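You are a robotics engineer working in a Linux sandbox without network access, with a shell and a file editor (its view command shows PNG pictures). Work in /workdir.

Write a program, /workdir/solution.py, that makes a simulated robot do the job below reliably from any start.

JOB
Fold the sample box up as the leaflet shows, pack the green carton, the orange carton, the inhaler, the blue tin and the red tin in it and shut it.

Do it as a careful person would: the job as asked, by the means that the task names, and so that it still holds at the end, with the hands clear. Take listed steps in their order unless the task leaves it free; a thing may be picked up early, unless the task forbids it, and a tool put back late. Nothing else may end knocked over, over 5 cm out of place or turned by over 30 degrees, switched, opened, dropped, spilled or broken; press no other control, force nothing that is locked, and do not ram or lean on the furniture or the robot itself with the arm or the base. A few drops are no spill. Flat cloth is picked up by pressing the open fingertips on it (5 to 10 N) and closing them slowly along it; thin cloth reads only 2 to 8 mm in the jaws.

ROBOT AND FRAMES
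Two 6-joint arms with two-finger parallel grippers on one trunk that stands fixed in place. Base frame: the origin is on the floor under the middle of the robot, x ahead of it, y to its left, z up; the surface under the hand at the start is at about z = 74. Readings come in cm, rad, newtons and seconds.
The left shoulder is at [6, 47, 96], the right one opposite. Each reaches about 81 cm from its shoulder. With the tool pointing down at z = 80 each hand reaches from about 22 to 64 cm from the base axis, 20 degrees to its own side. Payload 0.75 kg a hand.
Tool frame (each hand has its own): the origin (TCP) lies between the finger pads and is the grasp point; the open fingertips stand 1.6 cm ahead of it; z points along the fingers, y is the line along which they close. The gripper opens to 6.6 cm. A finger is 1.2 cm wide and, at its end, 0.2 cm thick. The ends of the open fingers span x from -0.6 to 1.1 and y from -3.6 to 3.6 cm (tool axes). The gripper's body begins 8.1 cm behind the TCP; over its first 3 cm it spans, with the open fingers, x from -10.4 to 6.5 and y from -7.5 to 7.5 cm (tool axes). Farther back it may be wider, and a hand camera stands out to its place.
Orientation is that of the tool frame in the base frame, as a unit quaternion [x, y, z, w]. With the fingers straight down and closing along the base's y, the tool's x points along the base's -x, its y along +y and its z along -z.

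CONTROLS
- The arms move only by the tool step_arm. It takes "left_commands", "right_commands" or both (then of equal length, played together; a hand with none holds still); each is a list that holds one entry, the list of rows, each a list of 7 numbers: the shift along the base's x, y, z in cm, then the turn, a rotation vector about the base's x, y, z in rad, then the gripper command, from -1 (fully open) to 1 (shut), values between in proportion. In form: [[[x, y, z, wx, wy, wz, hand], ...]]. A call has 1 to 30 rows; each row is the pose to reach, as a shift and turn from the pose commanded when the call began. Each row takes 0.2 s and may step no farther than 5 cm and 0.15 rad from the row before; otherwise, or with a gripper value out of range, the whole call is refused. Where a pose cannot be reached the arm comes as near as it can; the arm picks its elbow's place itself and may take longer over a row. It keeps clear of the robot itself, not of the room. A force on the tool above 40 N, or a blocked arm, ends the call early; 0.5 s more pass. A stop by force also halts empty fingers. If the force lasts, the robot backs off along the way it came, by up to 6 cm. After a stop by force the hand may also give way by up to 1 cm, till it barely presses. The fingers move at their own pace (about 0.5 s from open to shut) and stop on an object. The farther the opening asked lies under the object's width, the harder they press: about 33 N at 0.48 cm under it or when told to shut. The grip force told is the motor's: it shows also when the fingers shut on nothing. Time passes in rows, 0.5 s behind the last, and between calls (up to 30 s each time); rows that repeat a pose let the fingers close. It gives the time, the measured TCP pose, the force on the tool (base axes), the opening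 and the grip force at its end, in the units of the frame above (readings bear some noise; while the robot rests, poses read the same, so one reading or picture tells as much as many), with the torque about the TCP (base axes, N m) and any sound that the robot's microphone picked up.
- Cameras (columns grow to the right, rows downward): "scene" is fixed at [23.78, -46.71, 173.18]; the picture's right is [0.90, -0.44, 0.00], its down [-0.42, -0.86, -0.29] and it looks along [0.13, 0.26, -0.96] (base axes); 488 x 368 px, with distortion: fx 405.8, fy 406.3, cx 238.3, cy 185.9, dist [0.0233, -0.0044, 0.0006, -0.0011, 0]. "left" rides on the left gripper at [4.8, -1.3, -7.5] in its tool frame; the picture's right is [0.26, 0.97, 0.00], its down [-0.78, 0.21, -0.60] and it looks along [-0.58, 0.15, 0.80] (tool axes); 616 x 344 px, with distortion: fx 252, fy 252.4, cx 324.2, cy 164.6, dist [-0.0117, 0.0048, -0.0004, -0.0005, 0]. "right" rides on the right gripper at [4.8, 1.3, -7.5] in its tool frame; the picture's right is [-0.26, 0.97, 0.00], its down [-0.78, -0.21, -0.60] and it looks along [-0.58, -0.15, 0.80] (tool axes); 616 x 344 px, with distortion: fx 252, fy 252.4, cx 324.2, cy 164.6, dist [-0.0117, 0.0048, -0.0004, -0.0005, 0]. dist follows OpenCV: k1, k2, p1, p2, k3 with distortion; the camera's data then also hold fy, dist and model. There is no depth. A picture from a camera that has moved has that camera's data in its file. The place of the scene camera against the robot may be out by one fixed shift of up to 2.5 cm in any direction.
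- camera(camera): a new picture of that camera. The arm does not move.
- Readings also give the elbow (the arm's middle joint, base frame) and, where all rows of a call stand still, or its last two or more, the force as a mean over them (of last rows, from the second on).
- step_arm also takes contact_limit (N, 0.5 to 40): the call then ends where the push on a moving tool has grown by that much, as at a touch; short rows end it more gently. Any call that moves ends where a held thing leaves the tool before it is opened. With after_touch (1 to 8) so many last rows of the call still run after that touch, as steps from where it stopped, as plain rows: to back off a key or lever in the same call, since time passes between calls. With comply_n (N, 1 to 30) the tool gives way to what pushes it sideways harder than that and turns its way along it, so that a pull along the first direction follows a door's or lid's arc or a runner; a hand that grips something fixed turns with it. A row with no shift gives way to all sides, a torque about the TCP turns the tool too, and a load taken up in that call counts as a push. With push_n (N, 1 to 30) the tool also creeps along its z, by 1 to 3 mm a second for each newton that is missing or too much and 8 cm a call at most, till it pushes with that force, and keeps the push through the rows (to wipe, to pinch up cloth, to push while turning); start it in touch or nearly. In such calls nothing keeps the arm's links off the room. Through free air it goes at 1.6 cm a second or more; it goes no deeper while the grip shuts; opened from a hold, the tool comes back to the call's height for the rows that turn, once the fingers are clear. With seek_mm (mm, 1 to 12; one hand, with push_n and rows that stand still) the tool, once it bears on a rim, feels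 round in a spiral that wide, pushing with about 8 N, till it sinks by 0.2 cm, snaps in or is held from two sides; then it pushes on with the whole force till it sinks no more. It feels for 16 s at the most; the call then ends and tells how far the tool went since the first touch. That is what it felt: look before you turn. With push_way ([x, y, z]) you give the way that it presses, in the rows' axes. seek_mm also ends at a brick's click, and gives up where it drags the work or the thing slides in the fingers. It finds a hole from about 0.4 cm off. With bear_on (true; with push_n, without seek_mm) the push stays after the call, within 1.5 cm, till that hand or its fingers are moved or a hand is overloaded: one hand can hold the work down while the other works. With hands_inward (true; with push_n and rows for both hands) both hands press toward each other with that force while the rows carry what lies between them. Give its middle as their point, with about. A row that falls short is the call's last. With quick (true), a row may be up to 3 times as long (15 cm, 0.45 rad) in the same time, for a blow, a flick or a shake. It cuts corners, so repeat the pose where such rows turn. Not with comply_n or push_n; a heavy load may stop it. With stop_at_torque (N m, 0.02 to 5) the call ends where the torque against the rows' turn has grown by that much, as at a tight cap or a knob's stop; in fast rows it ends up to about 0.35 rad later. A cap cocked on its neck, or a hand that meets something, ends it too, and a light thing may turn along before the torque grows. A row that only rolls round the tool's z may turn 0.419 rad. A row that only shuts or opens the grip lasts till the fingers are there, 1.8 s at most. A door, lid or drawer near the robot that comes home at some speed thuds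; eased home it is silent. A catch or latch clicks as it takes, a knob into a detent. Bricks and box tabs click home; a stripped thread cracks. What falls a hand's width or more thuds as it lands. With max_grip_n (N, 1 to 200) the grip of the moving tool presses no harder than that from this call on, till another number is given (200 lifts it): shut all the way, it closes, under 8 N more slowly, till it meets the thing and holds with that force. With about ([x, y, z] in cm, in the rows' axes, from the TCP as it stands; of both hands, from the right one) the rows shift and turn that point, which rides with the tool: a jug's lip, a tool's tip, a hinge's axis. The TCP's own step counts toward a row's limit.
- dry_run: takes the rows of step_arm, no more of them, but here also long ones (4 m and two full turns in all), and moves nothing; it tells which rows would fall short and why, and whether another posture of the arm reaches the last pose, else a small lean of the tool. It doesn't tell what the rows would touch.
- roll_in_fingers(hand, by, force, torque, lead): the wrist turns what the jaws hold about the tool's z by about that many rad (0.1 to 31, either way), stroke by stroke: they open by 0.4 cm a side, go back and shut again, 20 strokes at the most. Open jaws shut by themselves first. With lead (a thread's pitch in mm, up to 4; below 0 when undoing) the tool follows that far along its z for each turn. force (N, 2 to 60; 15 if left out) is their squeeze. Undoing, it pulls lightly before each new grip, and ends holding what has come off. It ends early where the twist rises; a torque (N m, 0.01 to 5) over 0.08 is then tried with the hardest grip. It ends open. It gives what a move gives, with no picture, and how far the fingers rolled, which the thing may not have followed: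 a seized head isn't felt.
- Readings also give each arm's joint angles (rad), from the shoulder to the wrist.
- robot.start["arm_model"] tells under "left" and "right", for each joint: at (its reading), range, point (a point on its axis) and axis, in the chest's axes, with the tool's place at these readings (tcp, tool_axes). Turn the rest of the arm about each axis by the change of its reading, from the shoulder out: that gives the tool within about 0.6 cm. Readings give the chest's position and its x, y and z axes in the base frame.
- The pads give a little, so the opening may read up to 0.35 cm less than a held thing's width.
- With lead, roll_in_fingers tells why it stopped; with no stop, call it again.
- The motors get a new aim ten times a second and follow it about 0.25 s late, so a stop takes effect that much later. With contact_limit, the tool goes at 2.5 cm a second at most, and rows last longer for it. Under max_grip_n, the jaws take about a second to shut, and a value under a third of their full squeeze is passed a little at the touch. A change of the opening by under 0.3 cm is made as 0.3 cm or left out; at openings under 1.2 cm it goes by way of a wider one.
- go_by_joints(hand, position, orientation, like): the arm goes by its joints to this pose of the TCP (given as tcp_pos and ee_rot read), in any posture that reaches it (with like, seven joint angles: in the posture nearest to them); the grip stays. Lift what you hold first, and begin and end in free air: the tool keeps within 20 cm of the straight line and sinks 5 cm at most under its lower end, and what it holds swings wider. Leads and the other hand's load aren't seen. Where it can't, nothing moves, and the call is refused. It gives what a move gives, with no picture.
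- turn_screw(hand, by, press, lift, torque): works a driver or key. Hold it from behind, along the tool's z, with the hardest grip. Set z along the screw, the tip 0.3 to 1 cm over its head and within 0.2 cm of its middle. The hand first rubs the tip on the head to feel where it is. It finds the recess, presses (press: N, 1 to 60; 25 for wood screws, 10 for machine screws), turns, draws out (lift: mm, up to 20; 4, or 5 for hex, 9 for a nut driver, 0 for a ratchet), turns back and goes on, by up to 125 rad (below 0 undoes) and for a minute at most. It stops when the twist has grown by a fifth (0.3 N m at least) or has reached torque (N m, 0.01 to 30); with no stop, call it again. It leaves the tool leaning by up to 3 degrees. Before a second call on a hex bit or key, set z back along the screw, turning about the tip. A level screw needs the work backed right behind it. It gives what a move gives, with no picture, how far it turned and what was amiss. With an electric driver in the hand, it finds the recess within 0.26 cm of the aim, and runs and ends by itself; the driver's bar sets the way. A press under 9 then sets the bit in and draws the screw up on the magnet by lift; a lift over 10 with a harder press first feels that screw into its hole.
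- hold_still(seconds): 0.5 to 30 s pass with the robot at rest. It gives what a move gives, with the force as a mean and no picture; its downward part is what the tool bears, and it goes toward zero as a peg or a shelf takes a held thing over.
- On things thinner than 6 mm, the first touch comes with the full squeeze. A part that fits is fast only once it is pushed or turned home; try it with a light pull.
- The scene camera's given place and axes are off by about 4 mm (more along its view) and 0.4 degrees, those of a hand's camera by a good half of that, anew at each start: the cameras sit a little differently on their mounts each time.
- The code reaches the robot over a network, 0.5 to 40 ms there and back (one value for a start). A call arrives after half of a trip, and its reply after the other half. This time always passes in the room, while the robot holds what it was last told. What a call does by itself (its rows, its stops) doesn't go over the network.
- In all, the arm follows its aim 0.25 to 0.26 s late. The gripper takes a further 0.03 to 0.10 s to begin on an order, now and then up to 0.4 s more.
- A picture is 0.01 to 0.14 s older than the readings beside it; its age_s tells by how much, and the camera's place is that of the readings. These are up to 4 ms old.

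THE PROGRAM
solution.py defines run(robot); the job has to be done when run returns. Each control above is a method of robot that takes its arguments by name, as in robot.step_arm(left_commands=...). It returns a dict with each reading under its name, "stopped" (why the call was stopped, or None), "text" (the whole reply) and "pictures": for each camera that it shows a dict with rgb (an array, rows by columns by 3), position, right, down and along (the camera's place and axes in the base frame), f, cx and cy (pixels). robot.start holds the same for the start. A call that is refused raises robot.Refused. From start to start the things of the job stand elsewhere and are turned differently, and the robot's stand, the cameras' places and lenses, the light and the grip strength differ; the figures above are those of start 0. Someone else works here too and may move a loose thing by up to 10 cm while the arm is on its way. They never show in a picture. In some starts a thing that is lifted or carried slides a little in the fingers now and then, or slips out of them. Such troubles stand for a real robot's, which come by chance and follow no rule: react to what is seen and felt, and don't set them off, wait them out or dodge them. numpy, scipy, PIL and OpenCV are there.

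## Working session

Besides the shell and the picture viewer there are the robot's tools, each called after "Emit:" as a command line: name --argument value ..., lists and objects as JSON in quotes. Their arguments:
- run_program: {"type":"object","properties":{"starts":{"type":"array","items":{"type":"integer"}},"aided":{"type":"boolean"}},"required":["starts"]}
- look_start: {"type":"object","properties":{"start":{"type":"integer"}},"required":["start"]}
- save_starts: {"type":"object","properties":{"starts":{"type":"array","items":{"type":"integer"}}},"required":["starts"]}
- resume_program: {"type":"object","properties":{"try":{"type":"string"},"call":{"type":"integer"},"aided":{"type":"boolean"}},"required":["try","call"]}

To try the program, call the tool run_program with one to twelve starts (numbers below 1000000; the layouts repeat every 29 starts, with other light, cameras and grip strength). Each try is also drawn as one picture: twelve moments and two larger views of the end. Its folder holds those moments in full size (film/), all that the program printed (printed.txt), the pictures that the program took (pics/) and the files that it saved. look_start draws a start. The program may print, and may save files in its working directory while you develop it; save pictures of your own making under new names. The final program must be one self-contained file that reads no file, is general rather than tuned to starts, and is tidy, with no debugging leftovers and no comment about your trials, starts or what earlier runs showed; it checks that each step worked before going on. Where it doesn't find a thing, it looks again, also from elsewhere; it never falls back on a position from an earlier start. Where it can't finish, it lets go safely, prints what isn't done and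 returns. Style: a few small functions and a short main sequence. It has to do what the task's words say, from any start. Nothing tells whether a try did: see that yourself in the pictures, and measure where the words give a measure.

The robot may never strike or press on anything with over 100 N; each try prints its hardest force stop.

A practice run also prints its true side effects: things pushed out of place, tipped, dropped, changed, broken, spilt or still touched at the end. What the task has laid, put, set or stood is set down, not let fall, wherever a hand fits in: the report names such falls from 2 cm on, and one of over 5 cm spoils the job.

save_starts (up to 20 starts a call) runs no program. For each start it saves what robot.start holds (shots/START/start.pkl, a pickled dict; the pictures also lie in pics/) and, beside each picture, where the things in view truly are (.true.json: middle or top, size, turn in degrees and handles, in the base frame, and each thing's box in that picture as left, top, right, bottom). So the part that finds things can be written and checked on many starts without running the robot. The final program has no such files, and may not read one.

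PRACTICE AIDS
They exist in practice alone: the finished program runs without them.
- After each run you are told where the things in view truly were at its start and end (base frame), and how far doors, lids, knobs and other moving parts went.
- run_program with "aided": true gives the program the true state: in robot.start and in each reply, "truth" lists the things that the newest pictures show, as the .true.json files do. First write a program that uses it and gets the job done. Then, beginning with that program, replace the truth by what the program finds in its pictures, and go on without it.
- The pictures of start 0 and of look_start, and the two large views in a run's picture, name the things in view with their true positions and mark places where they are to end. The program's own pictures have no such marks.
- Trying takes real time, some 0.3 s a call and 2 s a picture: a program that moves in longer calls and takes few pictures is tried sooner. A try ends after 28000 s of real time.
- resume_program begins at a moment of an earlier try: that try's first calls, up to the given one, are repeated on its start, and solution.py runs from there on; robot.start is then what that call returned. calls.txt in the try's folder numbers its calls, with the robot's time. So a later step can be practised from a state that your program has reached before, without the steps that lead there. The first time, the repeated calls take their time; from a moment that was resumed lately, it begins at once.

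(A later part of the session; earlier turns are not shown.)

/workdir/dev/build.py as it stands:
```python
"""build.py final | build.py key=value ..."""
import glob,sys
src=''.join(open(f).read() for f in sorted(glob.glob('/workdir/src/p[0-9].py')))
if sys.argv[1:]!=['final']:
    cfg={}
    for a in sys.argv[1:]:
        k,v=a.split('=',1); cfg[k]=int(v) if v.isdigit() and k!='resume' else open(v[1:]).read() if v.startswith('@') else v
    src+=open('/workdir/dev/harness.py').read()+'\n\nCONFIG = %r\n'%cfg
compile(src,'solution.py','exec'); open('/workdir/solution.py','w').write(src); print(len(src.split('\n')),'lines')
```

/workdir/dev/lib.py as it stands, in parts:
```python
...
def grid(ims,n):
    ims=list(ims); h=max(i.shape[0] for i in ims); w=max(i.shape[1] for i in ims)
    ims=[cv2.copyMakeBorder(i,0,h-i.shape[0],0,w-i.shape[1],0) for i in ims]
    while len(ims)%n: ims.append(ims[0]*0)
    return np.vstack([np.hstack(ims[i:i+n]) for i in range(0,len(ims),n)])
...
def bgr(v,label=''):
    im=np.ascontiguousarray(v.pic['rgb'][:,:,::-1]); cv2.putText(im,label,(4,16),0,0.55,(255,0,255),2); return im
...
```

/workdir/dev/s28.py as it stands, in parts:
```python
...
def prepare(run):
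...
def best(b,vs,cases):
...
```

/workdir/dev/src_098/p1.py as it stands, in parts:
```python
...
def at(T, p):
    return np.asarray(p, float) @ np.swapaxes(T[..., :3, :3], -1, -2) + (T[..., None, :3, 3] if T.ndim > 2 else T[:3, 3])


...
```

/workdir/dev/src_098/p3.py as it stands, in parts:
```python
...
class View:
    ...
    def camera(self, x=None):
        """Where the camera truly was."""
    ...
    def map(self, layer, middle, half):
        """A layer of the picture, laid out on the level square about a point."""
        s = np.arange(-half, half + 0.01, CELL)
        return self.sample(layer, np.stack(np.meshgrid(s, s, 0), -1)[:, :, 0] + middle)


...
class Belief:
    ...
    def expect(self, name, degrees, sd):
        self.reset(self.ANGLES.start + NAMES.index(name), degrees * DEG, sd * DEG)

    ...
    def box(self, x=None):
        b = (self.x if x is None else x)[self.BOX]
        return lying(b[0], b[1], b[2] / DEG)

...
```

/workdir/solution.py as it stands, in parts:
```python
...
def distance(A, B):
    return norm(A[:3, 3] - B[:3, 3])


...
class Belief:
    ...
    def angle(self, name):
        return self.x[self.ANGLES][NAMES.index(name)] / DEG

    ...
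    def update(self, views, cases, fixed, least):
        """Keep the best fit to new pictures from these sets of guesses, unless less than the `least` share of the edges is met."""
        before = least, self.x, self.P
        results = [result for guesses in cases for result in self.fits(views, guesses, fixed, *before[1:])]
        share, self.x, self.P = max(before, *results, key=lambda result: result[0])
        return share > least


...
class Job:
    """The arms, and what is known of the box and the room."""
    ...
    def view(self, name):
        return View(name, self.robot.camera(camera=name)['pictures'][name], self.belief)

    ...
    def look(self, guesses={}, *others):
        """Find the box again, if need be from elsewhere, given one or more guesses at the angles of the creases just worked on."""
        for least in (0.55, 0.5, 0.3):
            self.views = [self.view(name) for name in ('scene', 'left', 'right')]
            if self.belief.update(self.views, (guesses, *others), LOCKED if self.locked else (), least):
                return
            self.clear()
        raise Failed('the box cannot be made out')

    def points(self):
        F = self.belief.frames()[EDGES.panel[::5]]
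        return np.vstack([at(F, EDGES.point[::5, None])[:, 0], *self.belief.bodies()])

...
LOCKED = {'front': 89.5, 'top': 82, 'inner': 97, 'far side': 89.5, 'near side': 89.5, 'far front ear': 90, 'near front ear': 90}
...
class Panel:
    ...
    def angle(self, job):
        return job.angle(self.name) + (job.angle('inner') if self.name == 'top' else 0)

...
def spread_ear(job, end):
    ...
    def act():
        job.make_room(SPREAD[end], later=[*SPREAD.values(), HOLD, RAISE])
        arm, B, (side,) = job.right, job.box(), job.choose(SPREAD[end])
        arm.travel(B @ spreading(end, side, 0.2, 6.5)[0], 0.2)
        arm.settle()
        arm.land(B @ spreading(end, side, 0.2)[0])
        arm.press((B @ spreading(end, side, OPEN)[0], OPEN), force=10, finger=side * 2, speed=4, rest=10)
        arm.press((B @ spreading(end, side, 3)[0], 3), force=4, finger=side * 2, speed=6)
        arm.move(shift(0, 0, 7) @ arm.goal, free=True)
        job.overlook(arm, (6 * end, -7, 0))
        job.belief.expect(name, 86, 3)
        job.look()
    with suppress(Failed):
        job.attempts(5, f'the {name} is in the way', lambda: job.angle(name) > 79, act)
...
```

```bash
cd /workdir/dev && cat > s31.py <<'E'
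import sys; args=sys.argv[1:]; sys.argv=sys.argv[:1]
exec(open('s28.py').read())
ims=[]
for spec in args[1:]:
    run,*ns=spec.split(','); ns=list(map(int,ns)); b,V,trip=prepare('098_start'+run)
    for _ in range(2): best(b,[V(e) for e in trip[ns[0]]],[{}])
    for n in ns[1:]:
        vs=[V(e) for e in trip[n]]; vs=[vs[0],vs[2]]
        x,P=b.x.copy(),b.P.copy(); best(b,vs,[{}]); c=at(inv(b.box()),vs[1].camera()[:3,3]); t=at(inv(b.box())@vs[1].camera(),(0,0,22))
        name='far back ear' if t[0]>0 else 'near back ear'
        b.x,b.P=x,P; b.expect(name,86,3)
        o=best(b,vs,[{},{name:70}])
        print(run,n,np.round(c),np.round(t),name,o,flush=True)
        ims.append(cv2.resize(bgr(vs[1],run+' '+str(n)),None,fx=0.6,fy=0.6))
cv2.imwrite(args[0],grid(ims,4))
E
export OMP_NUM_THREADS=1 OPENBLAS_NUM_THREADS=1
(timeout 200 python s31.py /tmp/v1.png 224,851,863,881,896,920 225,668,683,694,704,713 240,738,748,757,767,776 > /tmp/a.txt 2>&1 &
timeout 200 python s31.py /tmp/v2.png 226,688,703,714,724,733 231,680,695,705,716,725 241,679,694,706,716,725 > /tmp/b.txt 2>&1; wait); cat /tmp/a.txt /tmp/b.txt; python -c "
import cv2,numpy as np
cv2.imwrite('/tmp/v.png',np.vstack([cv2.imread('/tmp/v1.png'),cv2.imread('/tmp/v2.png')]))"
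```

```text
224 863 [-9. -6. 24.] [  3. -11.   6.] far back ear ['0.835 far 85 near 65', '0.850 far 69 near 65']
224 881 [-20.  -8.  23.] [ -7. -10.   5.] near back ear ['0.895 far 70 near 86', '0.862 far 70 near 68']
224 896 [ 1. 13. 23.] [-2.  1.  5.] near back ear ['0.785 far 69 near 86', '0.757 far 69 near 70']
224 920 [-12. -36.  35.] [ -3. -26.  17.] near back ear ['0.422 far 18 near 87', '0.432 far 18 near 69']
225 683 [-11. -25.  23.] [ -7. -12.   5.] near back ear ['0.866 far 63 near 86', '0.897 far 63 near 69']
225 694 [-8. -3. 23.] [ 4. -8.  5.] far back ear ['0.903 far 86 near 69', '0.896 far 83 near 69']
225 704 [-20.  -7.  22.] [-7. -9.  5.] near back ear ['0.917 far 85 near 86', '0.871 far 85 near 69']
225 713 [ -1. -14.  23.] [ 2. -1.  5.] far back ear ['0.915 far 83 near 87', '0.865 far 71 near 87']
240 748 [-7. -5. 22.] [  5. -10.   4.] far back ear ['0.570 far 86 near 39', '0.571 far 68 near 39']
240 757 [-11.  -7.  22.] [ -1. -16.   4.] near back ear ['0.111 far -11 near 86', '0.120 far -11 near 66']
240 767 [15. -9. 22.] [  2. -10.   4.] far back ear ['0.261 far 86 near 85', '0.261 far 69 near 85']
240 776 [ 0. -6. 22.] [ -1. -19.   5.] near back ear ['0.309 far 88 near 88', '0.263 far 86 near 87']
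226 703 [-11. -33.  22.] [ -8. -21.   5.] near back ear ['0.846 far 62 near 86', '0.865 far 62 near 63']
226 714 [-7. -3. 22.] [ 5. -9.  5.] far back ear ['0.877 far 85 near 63', '0.880 far 88 near 63']
226 724 [-19.  -8.  22.] [-6. -9.  5.] near back ear ['0.892 far 87 near 88', '0.870 far 87 near 69']
226 733 [ -1. -14.  22.] [ 2. -1.  5.] far back ear ['0.868 far 84 near 87', '0.850 far 69 near 89']
231 695 [-10. -30.  22.] [ -7. -17.   5.] near back ear ['0.784 far 65 near 85', '0.823 far 66 near 66']
231 705 [-7. -4. 23.] [ 5. -9.  5.] far back ear ['0.811 far 87 near 66', '0.811 far 87 near 66']
231 716 [-20.  -8.  22.] [ -7. -10.   5.] near back ear ['0.864 far 87 near 86', '0.837 far 87 near 69']
231 725 [ -1. -14.  22.] [ 2. -1.  5.] far back ear ['0.870 far 84 near 85', '0.829 far 69 near 85']
241 694 [-8. -7. 22.] [-11. -19.   5.] near back ear ['0.864 far 63 near 86', '0.864 far 63 near 69']
241 706 [-8. -4. 23.] [ 5. -9.  5.] far back ear ['0.838 far 85 near 85', '0.838 far 85 near 85']
241 716 [-20.  -8.  22.] [-6. -9.  5.] near back ear ['0.905 far 85 near 86', '0.884 far 85 near 69']
241 725 [ -1. -13.  22.] [ 3. -1.  5.] far back ear ['0.855 far 83 near 85', '0.835 far 70 near 85']
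```

View /tmp/v.png

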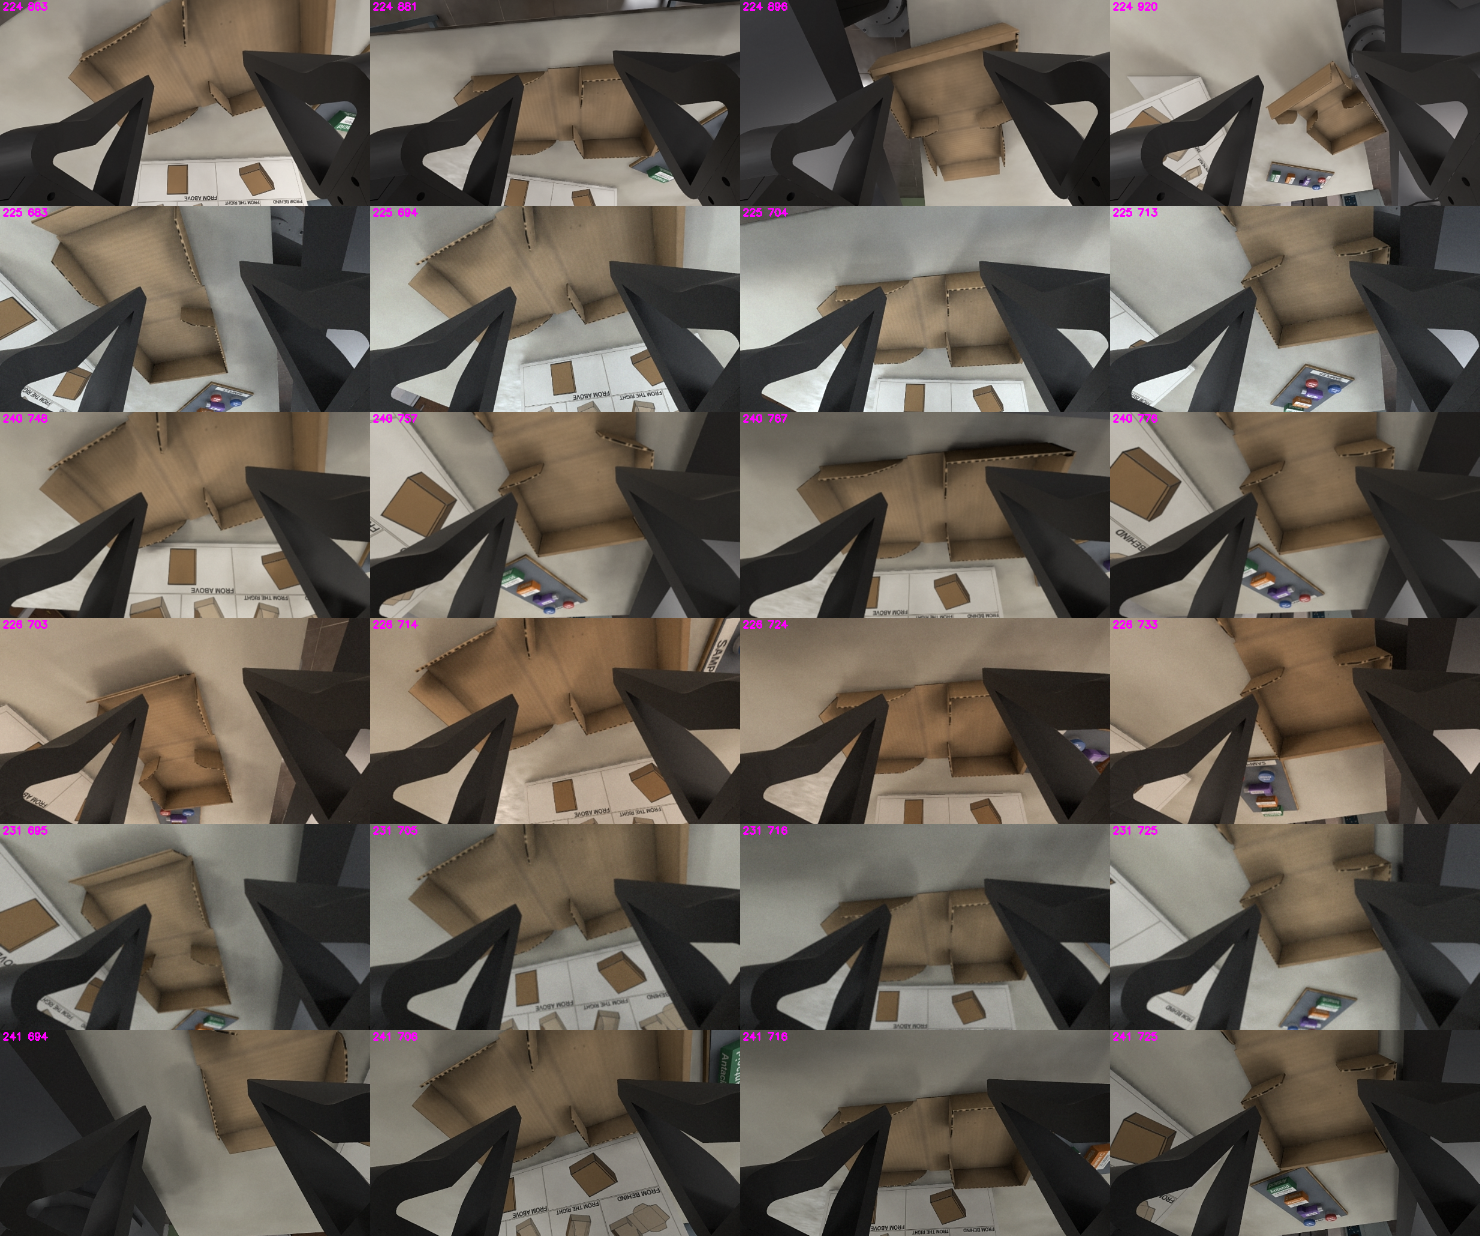

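```bash
cd /workdir && sed -n 69,71p solution.py && python - <<'E'
import glob
def swap(old,new):
    hits=[f for f in glob.glob('/workdir/src/p[0-9].py') if old in open(f).read()]
    assert len(hits)==1 and open(hits[0]).read().count(old)==1,hits
    s=open(hits[0]).read(); open(hits[0],'w').write(s.replace(old,new))
swap('''        job.belief.expect(name, 86, 3)
        job.look()
''','''        job.belief.expect(name, 86, 3)
        job.look({}, {name: 70})
''')
swap('''        """Find the box again, if need be from elsewhere, given one or more guesses at the angles of the creases just worked on."""
        for least in (0.55, 0.5, 0.3):
            self.views = [self.view(name) for name in ('scene', 'left', 'right')]
            if self.belief.update(self.views, (guesses, *others), LOCKED if self.locked else (), least):
                return
''','''        """Find the box again, if need be from elsewhere, given one or more guesses at the angles of the creases just worked on.

        The farther hand's view may be left out where the other two fit well.
        """
        for least in (0.55, 0.5, 0.3):
            scene, *hands = self.views = [self.view(name) for name in ('scene', 'left', 'right')]
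            nearer = min(hands, key=lambda view: distance(view.camera(), self.box()))
            for views, share in ((self.views, least), ([scene, nearer], 0.78)):
                if self.belief.update(views, (guesses, *others), LOCKED if self.locked else (), share):
                    return
''')
E
python dev/build.py final; diff dev/final_098.py solution.py; cd dev; cat > s32.py <<'E'
import sys; args=sys.argv[1:]; sys.argv=sys.argv[:1]
exec(open('s28.py').read())
for spec in args:
    run,*ns=spec.split(','); ns=list(map(int,ns)); b,V,trip=prepare('098_start'+run)
    for _ in range(2): best(b,[V(e) for e in trip[ns[0]]],[{}])
    job=Job.__new__(Job); job.belief,job.locked,job.box=b,True,b.box; job.clear=lambda:print('  clear')
    for n,name in zip(ns[1:],('far back ear','near back ear')):
        job.view=lambda cam:V(next(e for e in trip[n] if e[1]==cam))
        b.expect(name,86,3); t=time.time(); job.look({}, {name:70})
        print(run,n,name,round(b.angle(name)),'%.1fs'%(time.time()-t),flush=True)
E
export OMP_NUM_THREADS=1 OPENBLAS_NUM_THREADS=1
(timeout 100 python s32.py 224,851,863,881 225,683,694,704 227,729,741,751 228,729,739,751 230,655,665,675 > /tmp/a.txt 2>&1 &
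timeout 100 python s32.py 226,703,714,724 231,695,705,716 232,742,752,762 229,695,709,721 242,674,686,699 > /tmp/b.txt 2>&1; wait); cat /tmp/a.txt /tmp/b.txt
```

```text
def distance(A, B):
    return norm(A[:3, 3] - B[:3, 3])

1757 lines
913c913,916
<         """Find the box again, if need be from elsewhere, given one or more guesses at the angles of the creases just worked on."""
---
>         """Find the box again, if need be from elsewhere, given one or more guesses at the angles of the creases just worked on.
> 
>         The farther hand's view may be left out where the other two fit well.
>         """
915,917c918,922
<             self.views = [self.view(name) for name in ('scene', 'left', 'right')]
<             if self.belief.update(self.views, (guesses, *others), LOCKED if self.locked else (), least):
<                 return
---
>             scene, *hands = self.views = [self.view(name) for name in ('scene', 'left', 'right')]
>             nearer = min(hands, key=lambda view: distance(view.camera(), self.box()))
>             for views, share in ((self.views, least), ([scene, nearer], 0.78)):
>                 if self.belief.update(views, (guesses, *others), LOCKED if self.locked else (), share):
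>                     return
1424c1429
<         job.look()
---
>         job.look({}, {name: 70})
224 863 far back ear 69 2.2s
224 881 near back ear 86 1.1s
225 694 far back ear 86 1.0s
225 704 near back ear 86 1.0s
227 741 far back ear 85 1.0s
227 751 near back ear 85 1.1s
228 739 far back ear 87 1.0s
228 751 near back ear 87 0.9s
230 665 far back ear 87 1.0s
230 675 near back ear 87 1.0s
226 714 far back ear 88 1.0s
226 724 near back ear 85 1.1s
231 705 far back ear 87 0.9s
231 716 near back ear 86 1.0s
232 752 far back ear 89 1.0s
232 762 near back ear 87 1.0s
229 709 far back ear 86 1.0s
229 721 near back ear 88 1.0s
242 686 far back ear 87 1.0s
242 699 near back ear 87 1.0s
```

```bash
cd /workdir && cp solution.py dev/final_099.py && cp -r src dev/src_099
```

```text
(no output)
```

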